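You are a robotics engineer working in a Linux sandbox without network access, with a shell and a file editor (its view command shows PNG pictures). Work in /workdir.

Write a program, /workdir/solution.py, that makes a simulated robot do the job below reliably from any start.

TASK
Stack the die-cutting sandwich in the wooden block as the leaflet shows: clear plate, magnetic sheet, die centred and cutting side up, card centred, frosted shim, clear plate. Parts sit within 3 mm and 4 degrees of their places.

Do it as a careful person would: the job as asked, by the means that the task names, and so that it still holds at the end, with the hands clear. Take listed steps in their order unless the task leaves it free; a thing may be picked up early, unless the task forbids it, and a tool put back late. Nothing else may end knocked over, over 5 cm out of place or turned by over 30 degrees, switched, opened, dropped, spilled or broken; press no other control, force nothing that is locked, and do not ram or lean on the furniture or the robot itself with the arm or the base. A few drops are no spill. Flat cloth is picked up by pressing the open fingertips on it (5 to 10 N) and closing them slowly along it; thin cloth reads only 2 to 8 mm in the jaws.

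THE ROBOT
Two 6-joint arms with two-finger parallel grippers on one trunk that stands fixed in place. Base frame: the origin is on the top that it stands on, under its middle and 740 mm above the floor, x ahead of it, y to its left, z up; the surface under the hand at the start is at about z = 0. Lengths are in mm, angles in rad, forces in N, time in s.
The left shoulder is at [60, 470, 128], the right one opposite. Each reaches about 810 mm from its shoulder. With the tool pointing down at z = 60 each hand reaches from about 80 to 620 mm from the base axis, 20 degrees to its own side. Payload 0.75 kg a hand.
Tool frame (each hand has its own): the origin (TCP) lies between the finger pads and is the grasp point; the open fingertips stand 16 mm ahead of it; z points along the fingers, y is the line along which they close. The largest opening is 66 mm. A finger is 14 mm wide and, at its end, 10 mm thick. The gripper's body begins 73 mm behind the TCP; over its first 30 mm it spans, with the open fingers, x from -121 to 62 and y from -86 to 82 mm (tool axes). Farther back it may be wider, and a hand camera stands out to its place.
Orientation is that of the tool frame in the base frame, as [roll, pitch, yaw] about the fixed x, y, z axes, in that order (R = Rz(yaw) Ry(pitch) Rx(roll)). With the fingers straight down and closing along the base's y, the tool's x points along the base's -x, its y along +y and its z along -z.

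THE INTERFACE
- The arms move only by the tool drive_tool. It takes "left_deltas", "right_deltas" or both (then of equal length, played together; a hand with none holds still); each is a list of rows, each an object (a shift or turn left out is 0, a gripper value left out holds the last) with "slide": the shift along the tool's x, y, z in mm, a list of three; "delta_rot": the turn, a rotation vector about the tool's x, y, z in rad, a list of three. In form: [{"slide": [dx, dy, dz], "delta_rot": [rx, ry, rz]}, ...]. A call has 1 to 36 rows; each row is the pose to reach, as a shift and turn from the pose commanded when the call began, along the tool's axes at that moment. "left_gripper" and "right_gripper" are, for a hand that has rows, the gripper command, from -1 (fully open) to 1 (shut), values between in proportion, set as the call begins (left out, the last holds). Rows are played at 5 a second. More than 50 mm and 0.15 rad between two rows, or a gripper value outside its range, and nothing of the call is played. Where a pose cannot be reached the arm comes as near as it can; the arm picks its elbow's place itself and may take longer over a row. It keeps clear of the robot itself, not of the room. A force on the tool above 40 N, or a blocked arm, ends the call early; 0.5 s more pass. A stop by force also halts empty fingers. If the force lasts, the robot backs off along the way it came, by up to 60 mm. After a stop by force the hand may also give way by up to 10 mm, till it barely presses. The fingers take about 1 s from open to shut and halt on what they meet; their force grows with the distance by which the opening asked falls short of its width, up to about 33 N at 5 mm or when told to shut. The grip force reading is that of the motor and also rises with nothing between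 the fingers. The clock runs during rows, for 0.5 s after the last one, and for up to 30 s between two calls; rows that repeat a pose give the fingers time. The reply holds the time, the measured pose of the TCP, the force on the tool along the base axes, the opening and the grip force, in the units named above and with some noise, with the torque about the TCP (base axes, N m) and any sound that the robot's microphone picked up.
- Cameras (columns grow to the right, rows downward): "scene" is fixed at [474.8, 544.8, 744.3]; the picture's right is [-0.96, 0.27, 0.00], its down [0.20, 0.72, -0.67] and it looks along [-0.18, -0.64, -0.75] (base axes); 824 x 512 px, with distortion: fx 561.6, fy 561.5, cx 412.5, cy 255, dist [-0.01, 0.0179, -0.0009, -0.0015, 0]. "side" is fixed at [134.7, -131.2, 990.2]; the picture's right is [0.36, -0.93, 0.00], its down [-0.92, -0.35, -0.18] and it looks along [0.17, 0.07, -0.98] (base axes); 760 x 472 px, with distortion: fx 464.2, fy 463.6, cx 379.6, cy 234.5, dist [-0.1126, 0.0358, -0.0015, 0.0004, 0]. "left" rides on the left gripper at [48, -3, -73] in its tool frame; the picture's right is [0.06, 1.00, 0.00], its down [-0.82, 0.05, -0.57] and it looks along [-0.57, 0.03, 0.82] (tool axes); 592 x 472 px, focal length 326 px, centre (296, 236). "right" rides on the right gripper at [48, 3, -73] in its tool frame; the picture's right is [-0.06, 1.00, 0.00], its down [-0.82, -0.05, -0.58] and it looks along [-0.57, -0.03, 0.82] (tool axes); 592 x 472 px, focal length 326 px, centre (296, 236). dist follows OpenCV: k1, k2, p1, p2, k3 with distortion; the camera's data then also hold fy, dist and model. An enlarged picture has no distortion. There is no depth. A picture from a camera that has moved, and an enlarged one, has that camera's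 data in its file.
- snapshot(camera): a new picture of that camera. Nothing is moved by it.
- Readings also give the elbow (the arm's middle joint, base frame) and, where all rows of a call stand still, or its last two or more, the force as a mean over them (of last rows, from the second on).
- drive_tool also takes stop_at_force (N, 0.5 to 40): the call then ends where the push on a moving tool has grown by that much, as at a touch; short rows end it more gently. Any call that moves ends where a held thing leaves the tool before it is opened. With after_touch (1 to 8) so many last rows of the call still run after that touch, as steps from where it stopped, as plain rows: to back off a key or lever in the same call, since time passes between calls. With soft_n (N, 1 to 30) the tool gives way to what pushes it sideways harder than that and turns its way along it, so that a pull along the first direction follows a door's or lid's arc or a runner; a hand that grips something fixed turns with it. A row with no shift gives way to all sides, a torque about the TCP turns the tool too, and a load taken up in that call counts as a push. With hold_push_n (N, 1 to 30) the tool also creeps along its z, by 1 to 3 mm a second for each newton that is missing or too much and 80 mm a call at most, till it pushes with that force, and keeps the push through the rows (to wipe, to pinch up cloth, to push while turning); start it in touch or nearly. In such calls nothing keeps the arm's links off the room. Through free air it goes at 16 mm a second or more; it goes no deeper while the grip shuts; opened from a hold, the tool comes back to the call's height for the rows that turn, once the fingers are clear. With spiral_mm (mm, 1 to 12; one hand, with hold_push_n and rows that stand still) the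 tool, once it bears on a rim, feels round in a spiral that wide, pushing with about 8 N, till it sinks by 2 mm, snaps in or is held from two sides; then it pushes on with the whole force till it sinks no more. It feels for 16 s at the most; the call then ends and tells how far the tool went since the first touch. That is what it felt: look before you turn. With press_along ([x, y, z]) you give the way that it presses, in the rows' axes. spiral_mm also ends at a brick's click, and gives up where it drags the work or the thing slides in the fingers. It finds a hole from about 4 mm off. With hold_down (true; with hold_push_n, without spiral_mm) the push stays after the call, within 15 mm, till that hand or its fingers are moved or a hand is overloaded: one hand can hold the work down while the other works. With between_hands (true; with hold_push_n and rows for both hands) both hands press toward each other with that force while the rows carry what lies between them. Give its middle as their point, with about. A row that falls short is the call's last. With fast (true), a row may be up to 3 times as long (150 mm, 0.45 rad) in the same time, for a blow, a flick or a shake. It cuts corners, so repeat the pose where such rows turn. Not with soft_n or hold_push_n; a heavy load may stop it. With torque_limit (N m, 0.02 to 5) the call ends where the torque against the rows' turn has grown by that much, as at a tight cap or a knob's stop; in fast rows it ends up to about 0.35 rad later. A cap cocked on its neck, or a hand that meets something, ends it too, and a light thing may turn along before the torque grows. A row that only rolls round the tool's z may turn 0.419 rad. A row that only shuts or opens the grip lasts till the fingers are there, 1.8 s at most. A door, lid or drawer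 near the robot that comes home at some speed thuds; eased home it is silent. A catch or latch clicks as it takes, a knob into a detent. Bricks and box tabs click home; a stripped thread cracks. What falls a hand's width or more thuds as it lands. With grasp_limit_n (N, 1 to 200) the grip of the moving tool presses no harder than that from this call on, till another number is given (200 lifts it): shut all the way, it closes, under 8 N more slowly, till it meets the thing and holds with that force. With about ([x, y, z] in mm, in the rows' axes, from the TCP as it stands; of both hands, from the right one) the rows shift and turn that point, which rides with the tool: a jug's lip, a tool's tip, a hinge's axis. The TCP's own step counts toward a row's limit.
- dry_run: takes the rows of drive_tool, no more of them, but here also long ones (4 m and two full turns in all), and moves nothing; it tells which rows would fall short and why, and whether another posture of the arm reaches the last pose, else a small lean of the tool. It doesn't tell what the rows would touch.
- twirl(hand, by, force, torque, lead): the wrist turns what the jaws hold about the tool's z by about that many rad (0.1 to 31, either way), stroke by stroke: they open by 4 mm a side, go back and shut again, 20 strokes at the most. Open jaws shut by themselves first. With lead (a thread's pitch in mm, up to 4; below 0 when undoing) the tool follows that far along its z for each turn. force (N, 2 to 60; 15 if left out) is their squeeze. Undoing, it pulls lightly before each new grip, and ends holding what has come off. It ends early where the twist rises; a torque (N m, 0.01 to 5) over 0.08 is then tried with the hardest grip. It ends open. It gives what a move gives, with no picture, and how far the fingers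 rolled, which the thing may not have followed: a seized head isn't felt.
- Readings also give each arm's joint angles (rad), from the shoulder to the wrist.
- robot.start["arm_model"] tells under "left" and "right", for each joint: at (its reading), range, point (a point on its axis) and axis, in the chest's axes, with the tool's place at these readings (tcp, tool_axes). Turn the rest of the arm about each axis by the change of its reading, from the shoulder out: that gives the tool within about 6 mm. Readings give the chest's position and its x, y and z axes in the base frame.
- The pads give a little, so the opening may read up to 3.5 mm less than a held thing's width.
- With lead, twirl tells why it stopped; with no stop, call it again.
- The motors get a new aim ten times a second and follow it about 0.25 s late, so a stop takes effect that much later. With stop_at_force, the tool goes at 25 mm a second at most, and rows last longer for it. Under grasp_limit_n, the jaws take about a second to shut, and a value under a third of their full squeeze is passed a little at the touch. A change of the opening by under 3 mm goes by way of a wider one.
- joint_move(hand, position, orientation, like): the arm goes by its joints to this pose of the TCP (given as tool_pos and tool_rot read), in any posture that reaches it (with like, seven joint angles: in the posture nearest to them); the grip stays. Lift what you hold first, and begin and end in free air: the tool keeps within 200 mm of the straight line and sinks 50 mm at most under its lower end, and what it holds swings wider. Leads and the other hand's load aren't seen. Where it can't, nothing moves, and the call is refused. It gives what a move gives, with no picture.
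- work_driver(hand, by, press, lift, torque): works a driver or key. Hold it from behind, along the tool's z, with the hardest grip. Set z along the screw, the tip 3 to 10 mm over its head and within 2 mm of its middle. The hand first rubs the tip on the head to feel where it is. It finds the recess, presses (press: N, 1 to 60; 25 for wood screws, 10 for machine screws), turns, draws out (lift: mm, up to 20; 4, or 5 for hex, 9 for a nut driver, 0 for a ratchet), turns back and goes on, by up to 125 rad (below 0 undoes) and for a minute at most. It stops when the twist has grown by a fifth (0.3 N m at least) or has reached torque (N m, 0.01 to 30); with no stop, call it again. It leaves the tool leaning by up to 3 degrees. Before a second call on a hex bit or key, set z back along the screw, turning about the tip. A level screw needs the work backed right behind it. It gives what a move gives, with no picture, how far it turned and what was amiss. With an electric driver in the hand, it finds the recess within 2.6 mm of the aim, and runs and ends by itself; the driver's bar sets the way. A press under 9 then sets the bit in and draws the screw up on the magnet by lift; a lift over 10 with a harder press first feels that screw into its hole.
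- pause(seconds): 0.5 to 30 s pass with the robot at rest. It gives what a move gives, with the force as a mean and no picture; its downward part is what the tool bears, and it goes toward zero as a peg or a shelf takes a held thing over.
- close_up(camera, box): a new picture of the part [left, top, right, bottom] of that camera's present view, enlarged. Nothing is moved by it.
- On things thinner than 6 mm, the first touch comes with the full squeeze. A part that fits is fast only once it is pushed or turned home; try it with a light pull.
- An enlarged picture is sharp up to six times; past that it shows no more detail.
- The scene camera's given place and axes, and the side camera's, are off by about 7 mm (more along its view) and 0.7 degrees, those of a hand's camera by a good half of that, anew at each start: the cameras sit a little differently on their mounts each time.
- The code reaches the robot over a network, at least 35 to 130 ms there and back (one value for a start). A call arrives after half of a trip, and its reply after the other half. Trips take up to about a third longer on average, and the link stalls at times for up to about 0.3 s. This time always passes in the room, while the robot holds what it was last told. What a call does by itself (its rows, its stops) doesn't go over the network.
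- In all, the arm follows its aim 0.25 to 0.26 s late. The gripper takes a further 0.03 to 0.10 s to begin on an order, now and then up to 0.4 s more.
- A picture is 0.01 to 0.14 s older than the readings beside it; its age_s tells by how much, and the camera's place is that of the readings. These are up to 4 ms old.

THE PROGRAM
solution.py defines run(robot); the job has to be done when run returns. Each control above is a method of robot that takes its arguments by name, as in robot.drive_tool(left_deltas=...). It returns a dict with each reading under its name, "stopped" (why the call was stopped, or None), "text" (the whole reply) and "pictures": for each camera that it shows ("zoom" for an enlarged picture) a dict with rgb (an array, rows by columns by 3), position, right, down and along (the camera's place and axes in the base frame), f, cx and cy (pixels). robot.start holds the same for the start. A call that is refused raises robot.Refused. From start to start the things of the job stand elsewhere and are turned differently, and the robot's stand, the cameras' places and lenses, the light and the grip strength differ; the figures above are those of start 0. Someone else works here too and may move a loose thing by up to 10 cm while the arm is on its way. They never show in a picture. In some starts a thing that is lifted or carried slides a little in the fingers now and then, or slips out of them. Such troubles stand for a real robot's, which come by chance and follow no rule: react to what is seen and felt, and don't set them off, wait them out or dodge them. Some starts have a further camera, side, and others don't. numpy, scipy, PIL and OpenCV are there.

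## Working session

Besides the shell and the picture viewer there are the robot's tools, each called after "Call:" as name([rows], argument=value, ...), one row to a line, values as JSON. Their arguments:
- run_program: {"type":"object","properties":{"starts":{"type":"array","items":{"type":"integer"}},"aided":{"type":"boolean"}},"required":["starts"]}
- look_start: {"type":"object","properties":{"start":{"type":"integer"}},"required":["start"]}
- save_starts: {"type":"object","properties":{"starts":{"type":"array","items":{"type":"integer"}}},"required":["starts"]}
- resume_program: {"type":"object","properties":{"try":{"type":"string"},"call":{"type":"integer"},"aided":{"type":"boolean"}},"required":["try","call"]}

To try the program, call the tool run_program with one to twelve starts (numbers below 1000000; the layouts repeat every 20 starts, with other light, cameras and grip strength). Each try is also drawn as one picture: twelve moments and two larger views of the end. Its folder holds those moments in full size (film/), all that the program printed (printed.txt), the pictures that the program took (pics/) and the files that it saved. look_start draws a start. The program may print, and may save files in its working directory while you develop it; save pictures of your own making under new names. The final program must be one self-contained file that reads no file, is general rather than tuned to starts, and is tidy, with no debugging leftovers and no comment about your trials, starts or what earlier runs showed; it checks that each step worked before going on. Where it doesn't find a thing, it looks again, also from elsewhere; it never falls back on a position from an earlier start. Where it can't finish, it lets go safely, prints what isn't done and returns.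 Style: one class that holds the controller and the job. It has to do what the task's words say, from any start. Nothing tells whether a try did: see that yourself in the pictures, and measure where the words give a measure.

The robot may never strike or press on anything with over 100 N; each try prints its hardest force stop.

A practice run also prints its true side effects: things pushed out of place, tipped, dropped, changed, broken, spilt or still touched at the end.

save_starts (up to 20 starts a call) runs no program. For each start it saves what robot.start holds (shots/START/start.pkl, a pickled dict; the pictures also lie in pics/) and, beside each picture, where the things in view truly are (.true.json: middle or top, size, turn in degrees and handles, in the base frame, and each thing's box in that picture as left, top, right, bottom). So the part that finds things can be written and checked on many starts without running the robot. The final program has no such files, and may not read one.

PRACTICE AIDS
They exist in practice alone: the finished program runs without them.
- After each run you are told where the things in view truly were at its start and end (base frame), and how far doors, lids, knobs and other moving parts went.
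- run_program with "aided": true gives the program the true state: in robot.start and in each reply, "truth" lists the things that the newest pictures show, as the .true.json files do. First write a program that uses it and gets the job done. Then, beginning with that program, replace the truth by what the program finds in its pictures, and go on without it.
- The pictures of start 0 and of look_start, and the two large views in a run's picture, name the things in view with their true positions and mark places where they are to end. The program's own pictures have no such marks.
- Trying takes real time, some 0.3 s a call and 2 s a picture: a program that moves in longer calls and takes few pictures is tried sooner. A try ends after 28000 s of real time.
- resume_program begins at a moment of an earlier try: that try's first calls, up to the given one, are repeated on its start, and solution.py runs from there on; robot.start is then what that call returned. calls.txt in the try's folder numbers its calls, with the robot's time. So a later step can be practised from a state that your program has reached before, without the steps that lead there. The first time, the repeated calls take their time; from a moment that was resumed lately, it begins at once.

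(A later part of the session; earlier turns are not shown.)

```bash
cd /workdir; cat job.py
```

```text
STACK = ("lower plate", "magnet", "die", "card", "shim", "upper plate")
SEAT = dict(zip(STACK, (26, 29, 30, 32, 33, 34)))
FINGER_FLOOR = dict(zip(STACK, (16, 29, 30, 30, 30, 34)))
GRIP_DEPTH = dict(zip(STACK, (3.0, 2.0, 0.0, 1.8, 2.0, 0.5)))
DROP = dict(zip(STACK, (2.0, 2.0, 1.0, 2.0, 2.5, 2.5)))
SQUEEZE = dict(zip(STACK, (25, 25, 15, 10, 20, 25)))
RISER = 8.0
CARRY_HEIGHT = 66.0
WRIST_TO_TIP = 216.0
HALF_TURN = level(0, 0, 0, np.pi)


def kind_of(name):
    return name.split()[-1]


def grip_on(name, along, lean):
    """The tip frame in a part's frame. The die is taken between two of the snowflake's points."""
    spin = np.radians(15) if name == "die" else 0
    return frame(turn([0, 0, spin]) @ turn([0, -lean, 0]) @ DOWN, (along, 0, 4.9 * np.sin(lean) - GRIP_DEPTH[name]))


class Mishap(Exception):
    """A step didn't work, and is worth another try."""


class Sandwich:
    def __init__(self, robot):
        self.robot = robot
        self.state = robot.start
        self.model = robot.start["arm_model"]
        self.chest = np.array(robot.start["chest position"], float)
        self.base = shift(z=-9.0)
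        self.bias = {h: np.zeros(6) for h in HANDS}
        self.aim = {h: self.rest_aim(h) for h in HANDS}
        self.error = {h: np.zeros(6) for h in HANDS}
        self.nominal = {h: inverse(self.read(h)) @ camera_frame(robot.start["pictures"][h]) for h in HANDS}
        self.mount = {}
        self.swing_middle = {}
        self.held = {}
        self.poses = {}
        self.parked = set()
        self.anchored = False

    def note(self, *words):
        pass

    # The arms

    def read(self, hand):
        R = Rotation.from_euler("xyz", self.state[hand + "_tool_rot"]).as_matrix()
        return frame(R, self.state[hand + "_tool_pos"]) @ shift(*TIP_IN_TOOL)

    def tip(self, hand):
        return nudged(self.base @ self.read(hand), self.error[hand])

    def to_base(self, hand, goal):
        return inverse(self.base) @ nudged(goal, -self.error[hand])

    def gap(self, hand):
        return self.state[hand + "_finger_gap"]

    def shoulder(self, hand):
        return self.chest + self.model[hand]["point"][1]

    def stretch(self, hand, goal):
        """Distance from the shoulder to the wrist with the tip at the goal."""
        return np.linalg.norm(carry(inverse(self.base) @ goal, (0, 0, -WRIST_TO_TIP)) - self.shoulder(hand))

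    def facing(self, hand, pose):
        """The same pose of a symmetric thing, with its x pointing away from the shoulder."""
        return pose if (pose[:3, 3] - carry(self.base, self.shoulder(hand)))[:2] @ pose[:2, 0] > 0 else pose @ HALF_TURN

    def jacobian(self, hand):
        model, angles = self.model[hand], self.state[hand + "_joint angles"]
        T, tip, columns = frame(p=self.chest), self.read(hand)[:3, 3], []
        for i in JOINTS:
            axis, point = unit(np.array(model["axis"][i])), np.array(model["point"][i])
            now = T[:3, :3] @ axis
            columns.append(np.r_[np.cross(now, tip - carry(T, point)), now])
            R = turn(axis * (angles[i] - model["at"][i]))
            T = T @ frame(R, point - R @ point)
        return np.array(columns).T

    def lag(self, hand):
        """How far each joint's command is ahead of the joint."""
        return np.linalg.solve(self.jacobian(hand), twist(self.read(hand), self.aim[hand]))

    def friction(self, hand):
        """The middle and half width of the band of lags in which each joint sticks."""
        out = np.linalg.norm((self.read(hand)[:3, 3] - self.shoulder(hand))[:2])
        middle, band = np.array([(0, -0.048 * out, -5, 0, -3, 0), (5.5, 4 + 0.024 * out, 9.5, 4, 3, 5.5)]) / 1000
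        return middle + self.bias[hand], band

    def rest_aim(self, hand):
        """The command under which the arm would rest where it is."""
        return nudged(self.read(hand), self.jacobian(hand) @ self.friction(hand)[0])

    def drive(self, hand, aims, **options):
        """Play poses of the tip frame (base frame) as rows."""
        way = twist(self.aim[hand], aims[0])
        count = int(max(np.linalg.norm(way[:3]) / 25, np.linalg.norm(way[3:]) / 0.1)) + 1
        aims = [nudged(self.aim[hand], way * k / count) for k in range(1, count)] + aims
        tool = shift(*TIP_IN_TOOL)
        steps = [tool @ inverse(self.aim[hand]) @ aim @ inverse(tool) for aim in aims]
        rows = [{"slide": T[:3, 3].tolist(), "delta_rot": Rotation.from_matrix(T[:3, :3]).as_rotvec().tolist()} for T in steps]
        self.state = self.robot.drive_tool(**{hand + "_deltas": rows}, **options)
        self.aim[hand] = self.read(hand) if self.state["stopped"] else aims[-1]
        self.parked.discard(hand)
        if self.state["stopped"]:
            raise Mishap(f"the {hand} arm was stopped: {self.state['stopped']}")

    def travel(self, hand, goal, stride=40.0, **options):
        """Go straight to the goal through free air, to within about a centimetre."""
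        start, goal = self.aim[hand], self.to_base(hand, goal)
        bearings = [np.arctan2(*(T[:3, 3] - self.shoulder(hand))[1::-1]) for T in (start, goal)]
        wrists = [wrap(yaw_of(T) - np.pi - bearing) for T, bearing in zip((start, goal), bearings)]
        swing = wrap(bearings[1] - bearings[0]) + wrists[1] - wrists[0]
        out = np.linalg.norm((goal[:3, 3] - self.shoulder(hand))[:2])
        way = twist(start, frame(turn([0, 0, -swing]) @ goal[:3, :3], goal[:3, 3] + (0, 0, 5e-5 * out ** 2)))
        count = int(min(35, 2 + 1.5 * max(np.linalg.norm(way[:3]) / stride, (abs(swing) + np.linalg.norm(way[3:])) / 0.14)))
        eased = [t * t * (3 - 2 * t) for t in np.arange(1, count + 1) / count]
        self.drive(hand, [nudged(nudged(start, way * t), np.r_[0, 0, 0, 0, 0, swing * t]) for t in eased], **options)

    def align(self, hand, goal, within=1.0, tries=6):
        """Settle over a place with every joint's friction taken up the way that a descent from there will move it."""
        J, (middle, band) = self.jacobian(hand), self.friction(hand)
        sense = np.sign(np.linalg.solve(J, np.r_[0, 0, -1, 0, 0, 0] + 2e-5 * J @ (1, 0, 0, 1, 0, 1)))
        sense[:3] = 1
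        lag = middle + sense * band
        for k in range(tries):
            J = self.jacobian(hand)
            aim = nudged(self.to_base(hand, goal), J @ lag)
            self.drive(hand, [nudged(aim, -J @ (sense * band * back)) for back in (2.8, 2.8, 2.8, 1.4, 0.7, 0.3, 0, 0)])
            off = twist(self.tip(hand), goal)
            lag = lag + (0.7 if k else 1.0) * np.linalg.solve(J, off)
            self.note("align", k, off[:3], np.degrees(off[3:]), self.lag(hand) * 1000)
            if np.max(np.abs(off) / (1.2, 1.2, 3, 0.007, 0.007, 0.005)) < within * (1 + 0.15 * k):
                break
        self.bias[hand] += 0.5 * np.clip(lag - middle - sense * band, -0.01, 0.01)
        self.swing_middle[hand] = self.lag(hand)[0] - band[0]

    def glide(self, hand, goal, stop=0.0):
        """Descend toward the goal in steps that turn no loaded joint back, till it is stop below. False if held up."""
        owed, stuck = 0.0, 0
        for _ in range(24):
            J, here, band = self.jacobian(hand), self.read(hand)[:3, 3], self.friction(hand)[1]
            off = self.to_base(hand, goal)[:3, 3] - here
            left = -off[2] - stop
            self.note("glide", off, np.degrees(twist(self.tip(hand), goal)[3:]), self.lag(hand) * 1000)
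            if left < 0.4:
                return True
            drop = min(left, np.clip(0.5 * left, 1.3, 5.0))
            out, arm = unit((here - self.shoulder(hand)) * (1, 1, 0)), np.linalg.norm(J[:3, 0])
            sinking, reaching = (np.linalg.solve(J, np.r_[way, 0, 0, 0]) for way in ((0, 0, -drop), out))
            least = max(-0.8 * sinking[1] / reaching[1], -0.08 * sinking[2] / reaching[2], 0) if reaching[1] < 0 \
                else max(0.8 * sinking[1] / reaching[1], 0.05 * drop)
            radial = np.clip(0.7 * off @ out, -least, -0.8 * sinking[2] / reaching[2])
            swing = off @ J[:3, 0] / arm ** 2
            lead = np.sign(swing) * band[0] * (0.8 + 0.15 * stuck) + 0.7 * swing if abs(swing * arm) > 0.35 else 0.0
            step = np.r_[(0, 0, -drop) + radial * out, 0, 0, 0] + J[:, 0] * (self.swing_middle[hand] + lead - self.lag(hand)[0])
            self.drive(hand, [nudged(self.aim[hand], step * t) for t in (0.5, 1)])
            went = self.read(hand)[:3, 3] - here
            stuck = min(stuck + 1, 4) if lead and abs(went @ J[:3, 0]) < 0.15 * arm else 0
            owed = max(0.0, owed + drop + went[2])
            if owed > 4.5:
                return False
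        return False

    def settle(self, hand):
        """End a descent by easing the shoulder, which would otherwise creep on."""
        self.drive(hand, [nudged(self.aim[hand], -0.5 * self.jacobian(hand)[:, 1] * self.friction(hand)[1][1])])
        self.note("settle", self.tip(hand)[:3, 3])

    def rise(self, hand, height, **options):
        """Go straight up after a descent, with the joints' friction turned round first."""
        J, (_, band) = self.jacobian(hand), self.friction(hand)
        lifting = np.linalg.solve(J, np.r_[0, 0, 1, 0, 0, 0])
        slack = J @ (band * (0, -1.2, -1.1, 0, 1.3 * np.sign(lifting[4]), 0))
        shares = np.arange(-1 if options else 1, 7).clip(0) / 6
        self.drive(hand, [nudged(self.aim[hand], slack * min(1, 3 * t) + np.r_[0, 0, height * t * t, 0, 0, 0]) for t in shares], **options)
        self.note("rise", self.tip(hand)[:3, 3], self.gap(hand))

    def jaws(self, hand, gap, **options):
        return {hand + "_gripper": float(np.clip(1 - 2 * gap / FULL_GAP, -1, 1)), **options}

    def set_jaws(self, hand, gap, rows=5, **options):
        self.drive(hand, [self.aim[hand]] * rows, **self.jaws(hand, gap, **options))
        self.note("jaws", self.tip(hand)[:3, 3])

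    def park(self, hand):
        if hand not in self.parked:
            goal = self.base @ frame(DOWN, self.shoulder(hand) * (1, 1.04, 0) + (150, 0, 250))
            here = self.tip(hand)
            if here[2, 3] < 110:
                self.travel(hand, self.in_reach(hand, shift(z=120 - here[2, 3]) @ here))
            self.travel(hand, goal)
            self.parked.add(hand)

    def in_reach(self, hand, goal):
        inward = unit((carry(self.base, self.shoulder(hand)) - goal[:3, 3]) * (1, 1, 0))
        return shift(*inward * 1.1 * max(0.0, self.stretch(hand, goal) - 580)) @ goal

    # The cameras

    def look(self, hand, detail=None):
        """A picture by the hand's camera, and an enlarged one round a point. The mat's grid tells where the hand truly is."""
        pic = self.robot.snapshot(camera=hand)["pictures"][hand]
        pics = [pic]
        guess = self.tip(hand) @ self.mount[hand]
        if detail is not None:
            size = np.array(pic["rgb"].shape[1::-1])
            corner = np.clip(pixels(pic, carry(inverse(guess), detail)) - size / 6, 0, size * 2 / 3)
            pics.append(self.robot.close_up(camera=hand, box=np.r_[corner, corner + size / 3].astype(int).tolist())["pictures"]["zoom"])
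        camera = camera_on_grid(pic, guess)
        if camera is not None:
            self.error[hand] = twist(self.base @ self.read(hand), camera @ inverse(self.mount[hand]))
            if not self.anchored:
                step = grid_repeat({**pic, "pose": camera, "gap": self.gap(hand), "mount": self.mount[hand]}, self.scene)
                self.note("anchor", self.error[hand][:2], step)
                self.base = shift(*self.error[hand][:2] + step[:2]) @ self.base
                self.error[hand][:2], self.anchored = 0, True
        for each in pics:
            each.update(pose=self.tip(hand) @ self.mount[hand] @ inverse(camera_frame(pic)) @ camera_frame(each), whole=pic["rgb"],
                        sure=camera is not None, gap=self.gap(hand), mount=self.mount[hand])
        return pics

    def calibrate(self, hand):
        """Find how the camera sits on the hand from where it sees the fingers."""
        pic = self.robot.start["pictures"][hand]
        for gap in (56, 46, FULL_GAP, None):
            self.mount[hand] = camera_on_hand(pic, self.nominal[hand], self.gap(hand))
            if self.mount[hand] is not None:
                return
            if gap is None:
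                raise RuntimeError(f"the {hand} camera doesn't show the fingers clearly")
            self.set_jaws(hand, gap)
            pic = self.robot.snapshot(camera=hand)["pictures"][hand]

    def overview(self):
        """The scene camera's picture with both arms out of the way."""
        for hand in HANDS:
            self.park(hand)
        height, width = self.robot.start["pictures"]["scene"]["rgb"].shape[:2]
        pic = self.robot.close_up(camera="scene", box=[0, 0, width, height])["pictures"]["zoom"]
        pic["pose"] = self.base @ camera_frame(pic)
        mat = mat_pose(pic, carry(self.base, (300, 0, 0)))
        if mat is None:
            raise RuntimeError("the mat isn't in sight")
        if not self.anchored:
            self.base = inverse(mat) @ self.base
        pic["pose"] = inverse(mat) @ pic["pose"]
        return pic

    def survey(self):
        pic = self.scene = self.overview()
        for kind in SIZE:
            found = search(pic, kind, np.zeros(2), 330, 0 if kind == "block" else RISER)
            self.note("survey", kind, [(round(score, 2), pose[:2, 3]) for score, pose in found[:3]])
            if kind == "plate":
                pair = sorted((pose for _, pose in found[:2]), key=lambda pose: pose[1, 3])
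                self.poses.update({"lower plate": pair[0], "upper plate": pair[1]})
            else:
                self.poses[kind] = found[0][1]

    def solids(self, but, margin=1.0):
        poses = {**self.poses, **{name: self.tip(hand) @ held for hand, (name, held) in self.held.items()}}
        return [box for name, pose in poses.items() if name != but and kind_of(name) != "plate"
                for box in boxes(kind_of(name), pose, margin)]

    def viewpoint(self, hand, name, attempt=0):
        """A place for the hand from which its camera has all of the thing in sight, past what the hand holds."""
        pose, length = self.facing(hand, self.poses[name]), SIZE[kind_of(name)][0]
        pose = level(*pose[:2, 3], 0, yaw_of(pose))
        nearer = np.sign(carry(inverse(pose) @ self.base, self.shoulder(hand))[1])
        aside = 85 * nearer * (-1) ** attempt if hand in self.held else 0
        return self.in_reach(hand, pose @ frame(DOWN, (35 - length / 2, aside, 100 if name == "block" else 70)))

    def recognise(self, pics, name, solids):
        """The thing's pose in these pictures, where it is believed to be or round about, or None."""
        kind, known = kind_of(name), self.poses[name]
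        reach = (12, 12, 0, 0, 0, 0.1 * (kind != "die"))
        pose, share = fit(pics, kind, known, reach, solids)
        if share < 0.55:
            guesses = [pose for z in ((0,) if kind == "block" else (0, RISER)) for _, pose in search(pics[0], kind, known[:3, 3], 150, z, solids)[:2]]
            pose, share = max((fit(pics, kind, guess, reach, solids) for guess in guesses), key=lambda option: option[1])
        self.note("recognise", name, pose[:3, 3], np.degrees(yaw_of(pose)), share)
        if share < 0.55:
            return None
        return die_turned(pics[0], pose @ level(0, 0, 0, np.pi / 2 - yaw_of(pose))) if kind == "die" else pose

    def locate(self, hand, name):
        for attempt in range(6):
            self.travel(hand, self.viewpoint(hand, name, attempt), **({} if hand in self.held else self.jaws(hand, FULL_GAP)))
            pose = self.recognise(self.look(hand), name, self.solids(name) if hand in self.held else ())
            if pose is not None:
                moved, self.poses[name] = np.linalg.norm(pose[:2, 3] - self.poses[name][:2, 3]), pose
                if moved < 20:
                    return
            elif attempt % 2:
                self.poses[name] = search(self.overview(), kind_of(name), self.poses[name][:3, 3], 150, 0)[0][1]
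        raise RuntimeError(f"the {name} isn't to be found")

    # The job

    def seat(self, hand, name):
        return self.facing(hand, self.poses["block"]) @ shift(z=SEAT[name])

    def plan(self, name):
        """The hand and the grip with which both the part and its seat are best reached."""
        options = []
        slack = {"die": 0, "card": 0.5}.get(name, 1)
        for hand, along, lean in itertools.product(HANDS, np.arange(0, -41, -10) * slack, np.radians(np.arange(0, 36, 5))):
            grip = grip_on(name, along, lean)
            stretches = np.array([self.stretch(hand, shift(z=20) @ pose @ grip)
                                  for pose in (self.facing(hand, self.poses[name]), self.seat(hand, name))])
            cost = (np.maximum(stretches - (545, 520), 0) ** 2).sum() / 400 + 3 * np.maximum(stretches - 585, 0).sum()
            options.append((cost + (lean / 0.17) ** 2 + (along / 15) ** 2, hand, grip))
            best = (options[-1][0], hand, along, np.degrees(lean), stretches) if options[-1][0] <= min(o[0] for o in options) else best
        self.note("plan", name, *best)
        return min(options, key=lambda option: option[0])[1:]

    def pick(self, hand, name, grip):
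        """Take the part by its long edges and note its pose in the tip frame."""
        kind = kind_of(name)
        length, width, thickness = SIZE[kind]
        turns = float(kind != "die")
        pose = self.facing(hand, self.poses[name])
        self.travel(hand, shift(z=28) @ pose @ grip, **self.jaws(hand, width + 12))
        self.look(hand)
        self.align(hand, shift(z=14) @ pose @ grip, within=1.5)
        pose, share = fit(self.look(hand), kind, pose, (4, 4, 0, 0, 0, 0.02 * turns))
        self.note("hover", name, pose[:3, 3], share)
        if share < 0.25:
            raise Mishap(f"the {name} is no longer where it was")
        self.glide(hand, shift(z=0.6) @ pose @ grip)
        self.settle(hand)
        self.set_jaws(hand, 0, rows=8, grasp_limit_n=SQUEEZE[name])
        if abs(self.gap(hand) - width + 1) > 3.5:
            raise Mishap(f"the fingers missed the {name}")
        held = inverse(self.tip(hand)) @ pose
        held[1, 3] = 0
        self.held[hand] = name, held
        self.note("shut", name, self.gap(hand), twist(grip, inverse(held)))
        self.rise(hand, 20)
        self.see_held(hand, self.look(hand, carry(self.tip(hand) @ held, (length / 2 * turns, 0, 0))))
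        self.travel(hand, self.in_reach(hand, shift(z=CARRY_HEIGHT - pose[2, 3]) @ pose @ inverse(self.held[hand][1])), stride=20)

    def see_held(self, hand, pics):
        """Find how the part sits in the fingers now."""
        name, held = self.held[hand]
        kind, believed = kind_of(name), self.tip(hand) @ held
        if self.gap(hand) < SIZE[kind][1] - 5:
            raise Mishap(f"the {name} slipped out")
        pose, share = fit(pics[:1], kind, believed, (5, 1, 3, 0, 0.1, 0.03 * (kind != "die")))
        pose, share = fit(pics, kind, pose, (1.5, 0.5, 1, 0, 0.02, 0.01 * (kind != "die")))
        if kind == "die":
            pose = die_turned(pics[0], pose)
        change = twist(np.eye(4), inverse(believed) @ pose)
        self.note("held", change[:3], np.degrees(change[3:]), share, self.gap(hand))
        if share > 0.5:
            self.held[hand] = name, inverse(self.tip(hand)) @ pose

    def over_seat(self, hand, height=None):
        """The pose of the tip that holds its part over the seat: at the given height, or else where it is let go."""
        name, held = self.held[hand]
        tip = self.seat(hand, name) @ inverse(held)
        lowest = carry(inverse(self.poses["block"]) @ tip, [(x, y, 0) for x in (-4.9, 4.9) for y in (-28, 28)])[:, 2].min()
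        rest = max(DROP[name], FINGER_FLOOR[name] + min(DROP[name], 1.0) - lowest)
        return shift(z=rest if height is None else height - SEAT[name]) @ tip

    def sight_in(self, hand, reach):
        """See where the block is and how the part sits in the fingers. False if the block isn't where it was."""
        block = self.facing(hand, self.poses["block"])
        pics = self.look(hand, carry(block, (75, 0, 40)))
        self.see_held(hand, pics)
        pose, share = fit(pics, "block", block, (reach, reach, 0, 0, 0, reach / 150), self.solids("block"))
        self.note("block", twist(block, pose), share)
        if share > 0.55:
            self.poses["block"] = pose
        return share > 0.45

    def place(self, hand):
        name = self.held[hand][0]
        kind, located = kind_of(name), False
        for attempt in range(5):
            self.travel(hand, self.in_reach(hand, self.over_seat(hand, CARRY_HEIGHT)), stride=25)
            self.see_held(hand, self.look(hand))
            self.align(hand, self.over_seat(hand, 53))
            if not self.sight_in(hand, 3) and not located:
                self.rise(hand, 25)
                self.locate(hand, "block")
                located = True
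                continue
            located = False
            self.glide(hand, self.over_seat(hand), stop=5.0)
            self.sight_in(hand, 1.5)
            self.glide(hand, self.over_seat(hand))
            self.settle(hand)
            off = twist(self.tip(hand), self.over_seat(hand))
            self.note("gate", name, off[:3], np.degrees(off[3:]))
            if np.hypot(*off[:2]) < 1.3 + 0.3 * attempt and off[2] > -2 or attempt == 4:
                break
            self.rise(hand, 25)
        self.rise(hand, 20, **self.jaws(hand, SIZE[kind][1] + 7))
        del self.held[hand]
        self.poses[name] = self.seat(hand, name)
        self.look(hand, carry(self.poses[name], (75 * (SIZE[kind][0] > 100), 0, 5)))
        self.travel(hand, self.viewpoint(hand, "block"), **self.jaws(hand, FULL_GAP))
        self.look(hand)

    def run(self):
        for hand in HANDS:
            self.calibrate(hand)
        self.survey()
        last = None
        for name in STACK:
            for _ in range(3):
                try:
                    hand, grip = self.plan(name)
                    if hand != last:
                        if last:
                            self.park(last)
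                        self.locate(hand, "block")
                        last = hand
                    self.locate(hand, name)
                    self.pick(hand, name, grip)
                    self.place(hand)
                    break
                except Mishap as mishap:
                    print("MISHAP", mishap)
                    self.held.pop(hand, None)
                    self.travel(hand, self.in_reach(hand, shift(z=40) @ self.tip(hand)), **self.jaws(hand, FULL_GAP))
                    self.look(hand)
            else:
                raise RuntimeError("gave up")
        self.park(last)


def run(robot):
    Sandwich(robot).run()
```

```bash
cd /workdir; cat harness.py build.sh resume.sh tr.sh t8.py t9.py dev.py e3.py; ls runs shots tmp | head -150
```

```text
import pickle, traceback
np.set_printoptions(precision=2, suppress=True, linewidth=220)
LOG, STATES, TRUTH, RESUME = [], {}, [], None


class Spy:
    def __init__(self, robot):
        self.robot, self.start, self.Refused, self.seen, self.n = robot, robot.start, robot.Refused, {}, 0

    def __getattr__(self, name):
        def call(**k):
            r = getattr(self.robot, name)(**k)
            self.n += 1
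            if r.get('stopped') or 'sound' in r['text'].lower() or 'thud' in r['text'].lower():
                print('   !!', self.n, name, r.get('stopped'), [l for l in r['text'].split('\n') if 'sound' in l.lower() or 'thud' in l.lower()])
            things = r.get('truth') or []
            TRUTH.append((self.n, name, r.get('time_s'), things, r.get('left_finger_gap'), r.get('right_finger_gap')))
            blk = [t for t in things if 'block' in t['name']]
            if blk:
                self.block = blk[0]
            if things and hasattr(self, 'block'):
                a = np.radians(self.block['yaw'])
                for t in things:
                    d = np.array(t['centre']) - self.block['centre']
                    u, v = d[0] * np.cos(a) + d[1] * np.sin(a), -d[0] * np.sin(a) + d[1] * np.cos(a)
                    key = t['name'].split()[-1] + ('2' if 'plate' in t['name'] and t['foot_top_z'][0] > 39 else '')
                    now = (*t['centre'], t['yaw'], t['tilt'])
                    if (key == 'block' or abs(u) < 30 and abs(v) < 30 and t['foot_top_z'][0] < 47) and self.seen.get(key) != now:
                        self.seen[key] = now
                        print('      >>', self.n, name, key, now if key == 'block' else '(%.1f %.1f) z %s yaw %.0f tilt %s' % (u, v, t['foot_top_z'], wrap(t['yaw'] - self.block['yaw'], 180), t['tilt']))
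            return r
        return call


class Traced(Sandwich):
    def note(self, *a):
        a = [round(float(x), 2) if isinstance(x, (float, np.floating)) else x for x in a]
        print('%.0f' % self.state['time_s'], *a)

    def keep(self):
        import copy
        STATES[self.robot.n] = copy.deepcopy({k: v for k, v in self.__dict__.items() if k not in ('robot', 'state', 'scene')})
        STATES[self.robot.n]['state'] = {k: v for k, v in self.state.items() if k not in ('pictures', 'text', 'truth')}

    def drive(self, *a, **k):
        try:
            return super().drive(*a, **k)
        finally:
            self.keep()

    def look(self, hand, *a, **k):
        pics = super().look(hand, *a, **k)
        LOG.append(dict(pics=[{k: v for k, v in p.items() if k not in ('tones', 'soft')} for p in pics], hand=hand, tip=self.tip(hand), poses=dict(self.poses), base=self.base,
                        who=' '.join(f.name for f in traceback.extract_stack()[-3:-1]), t=self.state['time_s']))
        self.note('look #%d' % (len(LOG) - 1), 'c%d' % self.robot.n, LOG[-1]['who'], pics[0]['sure'], self.error[hand][:3], np.degrees(self.error[hand][3:]), 'tip', self.tip(hand)[:3, 3], 'gap', self.gap(hand))
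        return pics


def run(robot):
    import io, sys, contextlib
    out = io.StringIO()
    with contextlib.redirect_stdout(out):
        try:
            if RESUME:
                x = Traced.__new__(Traced); x.__dict__.update(pickle.loads(RESUME)); x.robot = Spy(robot)
                if 'left_tool_pos' in robot.start: x.state = robot.start
                experiment(x)
            else:
                Traced(Spy(robot)).run()
        except Exception:
            traceback.print_exc(file=out)
    open('trace.txt', 'w').write(out.getvalue())
    pickle.dump(LOG, open('log.pkl', 'wb'))
    pickle.dump(STATES, open('states.pkl', 'wb'))
    pickle.dump((robot.start.get('truth'), TRUTH), open('truth.pkl', 'wb'))
    print('\n'.join(l for l in out.getvalue().split('\n') if l and not l[0].isdigit() and '>>' not in l)[-600:])
#!/bin/bash
cd /workdir; cat geo.py vis.py job.py ${1-harness.py} > solution.py; python -c "import ast;ast.parse(open('solution.py').read())"; wc -l solution.py
#!/bin/bash
# usage: resume.sh run call expfile
cd /workdir; cat geo.py vis.py job.py harness.py $3 > solution.py
python - <<P >> solution.py
import pickle
S=pickle.load(open('runs/$1/states.pkl','rb')); print('\nRESUME =',pickle.dumps(S[$2]))
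P
#!/bin/bash
# usage: tr.sh run [from [to]]
cat runs/$1/trace.txt | grep -v "glide\|survey\|^  File\|^    [a-z~^]" | sed 's/ run / /; s/True //; s/  */ /g; s/\[ /[/g; s/; the commanded pose is now the measured one//' | cut -c1-150 | awk -v a=${2-0} -v b=${3-9999} '{ if ($1+0>0) t=$1+0; if (t>=a && t<=b) print }'
from dev import *
L=pickle.load(open(sys.argv[1]+'/log.pkl','rb')); ims=[]
for j in sys.argv[2:]:
    z=j.endswith('z'); j=int(j.rstrip('z')); im=L[j]['pics'][-1 if z else 0]['rgb'][:,:,::-1].copy(); cv2.putText(im,'#%d'%j,(5,20),0,.7,(0,0,255),2); ims.append(im)
mont(ims,'tmp/j1.png',min(len(ims),3 if len(ims)!=4 else 2),None)
from dev import *
import dev
L=pickle.load(open(sys.argv[1]+'/log.pkl','rb'))
def es(pic,kind,uv,normal,offsets):
    t=cv2.GaussianBlur(tones(pic),(0,0),1.0)
    a,b=[sample(t,uv[:,None]+normal[:,None]*(offsets+s*1.5)[:,None]) for s in (-1,1)]
    d=(b-a)[...,1]; return np.maximum(d,0)/0.015*(abs((b-a)[...,0])<(0.06 if pic.get('under') else 9))
dev.edge_strength=es
for j in map(int,sys.argv[2:]):
    e=L[j]; p=e['pics'][0]; p['under']=j>40; B=e['poses']['block']@shift(z=32)
    F,q=fit([p],'card',B,(10,5,0,0,0,.08)); print(j,e['t'],e['who'],rel(B,F),q)
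import pickle,sys,time
exec(open('/workdir/geo.py').read()+open('/workdir/vis.py').read())
np.set_printoptions(precision=2,suppress=True,linewidth=220)
from mont import mont
def draw(pic,kind,T,solids=(),scale=2,img=None,col=(0,0,255)):
    if img is None: img=cv2.resize(pic['rgb'][:,:,::-1],None,fx=scale,fy=scale,interpolation=cv2.INTER_CUBIC)
    view=inverse(pic['pose'])@T; P,_=outline(kind,inverse(view)[:3,3])
    k=in_sight(pic,carry(T,P),list(solids)+(boxes(kind,T,-0.3) if kind=='block' else []))
    for u,v in pixels(pic,carry(view,P[k])): cv2.circle(img,(int(u*scale*16-8),int(v*scale*16-8)),18,col,-1,cv2.LINE_AA,4)
    return img
def rel(A,B):
    D=inverse(A)@B; return np.r_[D[:3,3],np.degrees(Rotation.from_matrix(D[:3,:3]).as_rotvec())]


def experiment(x):
    h, name = 'right', 'magnet'
    x.travel(h, x.viewpoint(h, name), **x.jaws(h, 66))
    for depth, squeeze, lean in ((5, 10, 0), (5, 25, 0), (5, 10, 15), (5, 25, 15), (2, 10, 15), (2, 10, 0), (2, 25, 0), (2, 5, 0)):
        GRIP_DEPTH[name], SQUEEZE[name] = depth, squeeze
        print('TEST', depth, squeeze, lean)
        try:
            x.locate(h, name)
            home = x.facing(h, x.poses[name])
            globals()['CARRY_HEIGHT'] = 25
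            x.pick(h, name, grip_on(name, 0, np.radians(lean)))
            for k in range(4):
                g = home @ inverse(x.held[h][1])
                x.drive(h, [x.to_base(h, shift(0, 6 * np.sin(a), 28 + 8 * np.sin(2 * a)) @ g) for a in np.linspace(0, 2 * np.pi, 20)])
                x.see_held(h, x.look(h))
            g = level(55, -210, 8, yaw_of(home)) @ inverse(x.held[h][1])
            x.align(h, shift(z=12) @ g, 2); x.glide(h, g, 1.0)
            x.rise(h, 20, **x.jaws(h, 66))
        except Mishap as m:
            print('MISHAP', m)
            x.travel(h, x.in_reach(h, shift(z=40) @ x.tip(h)), **x.jaws(h, FULL_GAP))
        x.held.pop(h, None)
runs:
002_start10
003_start10
004_start10
005_start18
006_start10
007_start10
007_start18
008_start10
009_start10
010_start10
011_start10
012_start10
013_start10
014_start10
015_start10
016_start10
016_start18
016_start6
017_start18
018_start18
019_start18
020_start1
020_start10
020_start7
021_start0
021_start10
021_start13
021_start2
021_start3
021_start7
022_start13

shots:
0
1
10
11
12
13
14
15
16
17
18
19
2
3
4
5
6
7
8
9

tmp:
a.png
b.png
fobs.pkl
j0.png
j1.png
j2.png
j3.png
j4.png
j5.png
scene_0.png
scene_12.png
scene_18.png
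scene_6.png
truth.pkl
views.pkl
```

View /workdir/start0/pics/000_scene.png

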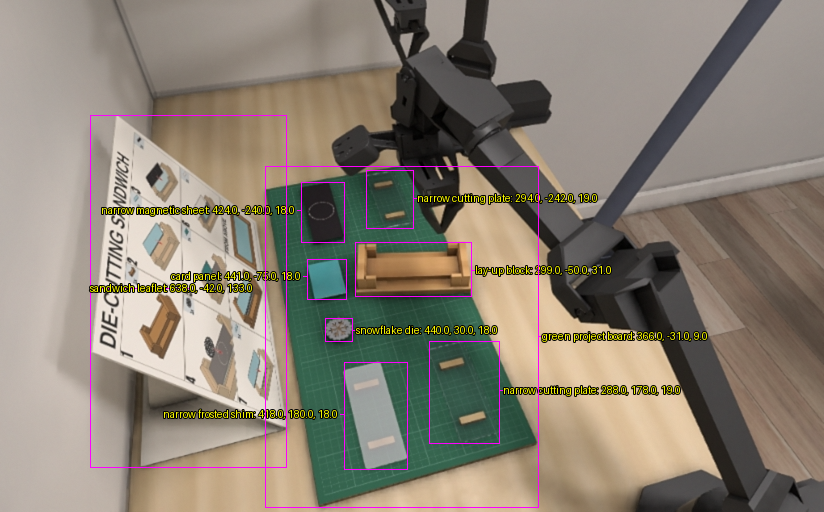

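```bash
cd /workdir; cat shots/4/pics/000_scene.true.json | head -c 3500; echo; ls runs/021_start10 runs/021_start10/film; cat mont.py; ./tr.sh 021_start10 0 140
```

```text
{"time_s": 0.0, "things": [{"name": "lay-up block", "centre": [262.0, 98.0, 29.0], "size": [190.0, 84.0, 43.0], "yaw": -19.0, "tilt": 1, "foot_top_z": [6.0, 53.0], "box": [328, 233, 435, 312]}, {"name": "narrow cutting plate", "centre": [286.0, 271.0, 19.0], "size": [152.0, 56.0, 3.0], "yaw": -92.0, "tilt": 0, "foot_top_z": [17.0, 20.0], "box": [293, 198, 362, 250]}, {"name": "narrow magnetic sheet", "centre": [404.0, -152.0, 18.0], "size": [152.0, 56.0, 1.0], "yaw": -92.0, "tilt": 0, "foot_top_z": [17.0, 18.0], "box": [491, 269, 572, 331]}, {"name": "snowflake die", "centre": [432.0, 117.0, 18.0], "size": [42.0, 42.0, 2.0], "yaw": -92.0, "tilt": 0, "foot_top_z": [17.0, 19.0], "box": [420, 213, 440, 228]}, {"name": "card panel", "centre": [429.0, 12.0, 18.0], "size": [76.0, 52.0, 1.0], "yaw": -92.0, "tilt": 0, "foot_top_z": [17.0, 18.0], "box": [447, 231, 492, 265]}, {"name": "narrow frosted shim", "centre": [416.0, 267.0, 18.0], "size": [152.0, 56.0, 1.0], "yaw": -92.0, "tilt": 0, "foot_top_z": [17.0, 18.0], "box": [339, 167, 406, 215]}, {"name": "narrow cutting plate", "centre": [275.0, -149.0, 19.0], "size": [152.0, 56.0, 3.0], "yaw": -92.0, "tilt": 0, "foot_top_z": [17.0, 20.0], "box": [447, 310, 531, 377]}, {"name": "green project board", "centre": [355.0, 59.0, 9.0], "size": [620.0, 300.0, 17.0], "yaw": -92.0, "tilt": 0, "foot_top_z": [0.0, 17.0], "box": [268, 150, 586, 410]}, {"name": "sandwich leaflet", "centre": [641.0, 72.0, 133.0], "size": [420.0, 193.0, 265.0], "yaw": -92.0, "tilt": 0, "foot_top_z": [0.0, 265.0], "box": [407, 29, 634, 253]}]}
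runs/021_start10:
calls.txt
film
film.png
log.pkl
pics
printed.txt
solution.py
states.pkl
trace.txt
truth.pkl

runs/021_start10/film:
00_0s.png
01_26s.png
02_51s.png
03_69s.png
04_91s.png
05_113s.png
06_146s.png
07_174s.png
08_207s.png
09_244s.png
10_302s.png
11_344s.png
import sys, cv2, numpy as np
def mont(files, out, cols=2, w=None):
    ims=[cv2.imread(f) if isinstance(f,str) else f for f in files]
    if w: ims=[cv2.resize(i,(w,int(i.shape[0]*w/i.shape[1])),interpolation=cv2.INTER_AREA) for i in ims]
    H=max(i.shape[0] for i in ims); W=max(i.shape[1] for i in ims)
    rows=(len(ims)+cols-1)//cols
    M=np.zeros((rows*H,cols*W,3),np.uint8)
    for k,i in enumerate(ims):
        i=i.copy()
        if isinstance(files[k],str): cv2.putText(i,files[k].split('/')[-1][:-4],(4,14),0,0.5,(0,255,255),1)
        M[k//cols*H:k//cols*H+i.shape[0],k%cols*W:k%cols*W+i.shape[1]]=i
    cv2.imwrite(out,M)
if __name__=='__main__':
    mont(sys.argv[4:],sys.argv[1],int(sys.argv[2]),int(sys.argv[3]) or None)
 >> 1 drive_tool block (225.0, 70.0, 31.0, -90.0, 0)
7 plan lower plate 2.77 left -10 10.0 [567.52 397.63]
21 anchor [-13.41 9.12] [0 0 0]
21 look #0 c5 locate [0. 0. 0.61] [-1.29 1.99 -0.13] tip [-53.3 82.1 99.4] gap 66.1
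21 recognise block [-44.88 0.23 0. ] 89.97 0.91
24 look #1 c7 locate [3.56 0.62 0.98] [-0.76 2.35 -0.86] tip [-74.51 -131.04 73.36] gap 66.1
24 recognise lower plate [-74.75 -209.84 8. ] 89.99 1.0
26 look #2 c9 pick [4.83 0.61 1.49] [-0.71 1.99 -1.15] tip [-71.97 -194.89 39.45] gap 66.1
29 align 0 [2.09 -2.06 6.42] [-0.71 -0.21 0.19] [3.38 -15.03 -7.08 2.5 -3.08 5.75]
32 align 1 [0.67 1.23 3.83] [-0.1 -0.44 -0.31] [4.07 -18.43 -13.22 -3.56 3.66 1.88]
32 look #3 c12 pick [4.95 1.3 1.56] [-0.58 1.96 -0.82] tip [-75.31 -200.37 16.09] gap 66.1
32 hover lower plate [-74.83 -210.2 8. ] 1.0
35 settle [-74.21 -197.6 5.8 ]
38 jaws [-74.91 -198.38 6.29]
38 shut lower plate 55.3 [-1.82 -0.18 0.44 -0.01 0.01 0.01]
40 rise [-73.61 -202.61 39.19] 55.3
40 look #4 c19 pick [5.09 0.7 1.79] [-0.69 1.91 -1. ] tip [-73.46 -203.21 39.42] gap 55.3
40 held [-0.52 -0.02 0.24] [0. 0.42 0.11] 0.74 55.3
46 look #5 c22 place [2.26 0.86 1.26] [-1.05 1.65 0.04] tip [-50.22 13.47 59. ] gap 55.3
46 held [-0.51 -0.04 0.14] [0. -0.12 -0.11] 0.67 55.3
48 align 0 [1.97 -2.58 3.35] [-0.66 -0.32 0.36] [3.21 -12.26 -6.05 0.43 -4.87 -1.98]
51 align 1 [-0.37 2.49 -2.04] [0.58 0.31 -0.18] [0.91 -8.46 -4.85 1.94 2.02 -7.04]
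53 align 2 [0.31 0.66 -1.04] [0.13 -0.03 0.06] [1.16 -8.58 -3.39 -0.59 -1.13 -4.03]
53 look #6 c27 place sight_in [2.58 1.05 1.22] [-0.98 1.51 0.12] tip [-45. 10.54 51.86] gap 55.3
53 held [0.33 -0.01 -0.09] [-0. 0.13 0.1 ] 0.8 55.3
53 block [0.13 -0.17 0. 0. 0. -0. ] 0.78
 >> 31 drive_tool plate2 (-1.0 0.0) z [45.0, 48.0] yaw 0 tilt 0
 >> 32 drive_tool plate2 (-1.0 0.0) z [43.0, 46.0] yaw 0 tilt 0
 >> 33 drive_tool plate2 (-1.0 1.0) z [41.0, 44.0] yaw 0 tilt 0
61 look #7 c35 place sight_in [2.72 1. 0.99] [-1.04 1.41 0.23] tip [-44.28 11.66 30.22] gap 55.3
61 held [-0.45 -0. 0.01] [-0. -0.27 0.01] 1.0 55.3
61 block [-0.08 -0.12 0. 0. 0. 0. ] 0.73
 >> 36 drive_tool plate2 (-1.0 1.0) z [40.0, 43.0] yaw 0 tilt 0
 >> 37 drive_tool plate (-1.0 1.0) z [38.0, 41.0] yaw 0 tilt 0
 >> 38 drive_tool plate (0.0 1.0) z [37.0, 40.0] yaw 0 tilt 0
66 settle [-44.28 10.96 26.02]
66 gate lower plate [-0.64 -0.36 -0.06] [0.05 0.09 -0.09]
 >> 40 drive_tool plate (0.0 1.0) z [35.0, 38.0] yaw 0 tilt 0
69 rise [-44.15 11.12 44.62] 63.1
69 look #8 c42 place [2.59 0.76 1.55] [-1.09 1.58 0.13] tip [-44.28 10.88 45.19] gap 63.1
70 look #9 c44 place [0.49 0.71 0.65] [-1.02 2.14 -0.17] tip [-49.94 64.45 90.56] gap 66.0
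70 plan magnet 2.42 right -10 10.0 [411.46 539.16]
81 look #10 c48 locate [3.21 6.83 -1.41] [0.7 -2.74 4.49] tip [-40.86 -58.13 101.08] gap 66.0
81 recognise block [-44.77 0.34 0. ] -90.0 0.87
84 look #11 c50 locate [7.21 4.13 -1.33] [-0.13 -2.69 5.23] tip [58.07 -251.77 64.94] gap 66.0
84 recognise magnet [55.13 -209.84 8. ] 90.02 0.92
87 look #12 c52 pick [5.76 3.99 -1.38] [-0.18 -3.3 5.18] tip [51.8 -221.85 34.87] gap 66.0
89 align 0 [1. 1.19 2.88] [0.33 -0.06 0.03] [4.19 -9.21 -0.67 7.61 -1.91 -8.58]
89 look #13 c54 pick [5.23 3.58 -1.45] [-0.2 -3.28 5.28] tip [53.6 -221.44 17.9 ] gap 66.0
89 hover magnet [55.09 -210.18 8. ] 0.93
95 settle [54.49 -221.27 6.91]
97 jaws [54.36 -221.25 6.81]
97 shut magnet 55.2 [-1.08 0. -0.05 0.01 0.01 0. ]
99 rise [55.39 -221.3 26.71] 55.2
99 look #14 c63 pick [5.33 3.8 -1.28] [-0.28 -3.36 5.24] tip [55.48 -221.08 26.88] gap 55.2
99 held [1.1 -0.11 -0.36] [-0. -0.08 -0.13] 0.78 55.2
105 look #15 c66 place [2.33 6.48 -1.52] [0.87 -3.22 4.46] tip [-46.54 -15.78 67.77] gap 55.2
105 held [0.55 0.01 -0.29] [-0. 0.34 -0.02] 1.0 55.2
108 align 0 [1.38 2.01 3.84] [0.55 -0.4 -0.08] [5.34 -14.29 -4.21 1.44 -5.62 -4.13]
110 align 1 [-0.57 -1.46 0.16] [-0.14 0. 0. ] [5.25 -17.24 0.55 1.57 -5.3 -4.69]
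113 align 2 [-0.27 -0.56 -1.04] [-0.14 0. 0. ] [5.66 -15.83 1.24 0.91 -5.8 -4.24]
113 look #16 c71 place sight_in [1.87 6.35 -1.51] [0.77 -3.32 4.56] tip [-45.03 -11.96 53.45] gap 55.2
113 held [-0.79 -0.03 0.2 ] [0. -0.3 0.02] 0.96 55.2
113 block [0. -0.08 0. 0. 0. 0. ] 0.92
 >> 77 drive_tool sheet (1.0 -0.0) z [44.0, 47.0] yaw 0 tilt 1
120 look #17 c79 place sight_in [1.91 6.23 -1.5 ] [0.85 -3.29 4.66] tip [-44.85 -12.06 35.37] gap 55.2
120 held [0.18 0.02 -0.16] [0. 0.8 -0. ] 0.94 55.2
120 block [0.05 -0.03 0. 0. 0. 0. ] 0.86
 >> 80 drive_tool sheet (0.0 0.0) z [42.0, 45.0] yaw 0 tilt 1
 >> 81 drive_tool sheet (0.0 0.0) z [41.0, 44.0] yaw 0 tilt 1
 >> 83 drive_tool sheet (0.0 0.0) z [39.0, 42.0] yaw 0 tilt 1
126 settle [-44.51 -11.71 30.26]
126 gate magnet [-0.27 -0.17 0.9 ] [0.5 0.02 -0.26]
 >> 84 drive_tool sheet (0.0 0.0) z [38.0, 39.0] yaw 0 tilt 0
128 rise [-43.69 -11.03 51.26] 62.7
128 look #18 c86 place [2.15 6.4 -1.11] [0.83 -3.38 4.51] tip [-43.44 -10.86 51.65] gap 62.7
130 look #19 c88 place [3.39 6. -2.14] [0.77 -2.66 4.38] tip [-46.75 -62.72 89.53] gap 66.2
130 plan die 0.0 left 0 0.0 [463.07 458.43]
```

```bash
cd /workdir; grep "look #" runs/021_start10/trace.txt | awk '{print $1,$3,$4,$5,$6,$7}' | tr '\n' ';'; python t8.py runs/021_start10 0 9 19 28 38 47
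```

```text
21 #0 c5 run locate True;24 #1 c7 run locate True;26 #2 c9 run pick True;32 #3 c12 run pick True;40 #4 c19 run pick True;46 #5 c22 run place True;53 #6 c27 place sight_in True;61 #7 c35 place sight_in True;69 #8 c42 run place True;70 #9 c44 run place True;81 #10 c48 run locate True;84 #11 c50 run locate True;87 #12 c52 run pick True;89 #13 c54 run pick True;99 #14 c63 run pick True;105 #15 c66 run place True;113 #16 c71 place sight_in True;120 #17 c79 place sight_in True;128 #18 c86 run place True;130 #19 c88 run place True;141 #20 c92 run locate True;146 #21 c94 run locate True;150 #22 c96 run pick True;153 #23 c98 run pick True;164 #24 c108 run pick True;169 #25 c111 run place True;172 #26 c114 place sight_in True;178 #27 c121 place sight_in True;186 #28 c129 run place True;188 #29 c131 run place True;191 #30 c133 run locate True;192 #31 c135 run pick True;197 #32 c138 run pick True;209 #33 c148 run pick True;213 #34 c151 run place True;218 #35 c155 place sight_in True;224 #36 c161 place sight_in True;231 #37 c168 run place True;233 #38 c170 run place True;236 #39 c172 run locate True;238 #40 c174 run pick True;240 #41 c176 run pick True;251 #42 c186 run pick True;257 #43 c189 run place True;262 #44 c193 place sight_in True;269 #45 c200 place sight_in True;276 #46 c206 run place True;278 #47 c208 run place True;280 #48 c210 run locate True;282 #49 c212 run pick True;285 #50 c214 run pick True;296 #51 c224 run pick True;302 #52 c227 run place True;305 #53 c230 place sight_in True;310 #54 c236 place sight_in True;318 #55 c243 run place True;322 #56 c246 place sight_in True;328 #57 c253 place sight_in True;336 #58 c260 run place True;338 #59 c262 run place True;
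```

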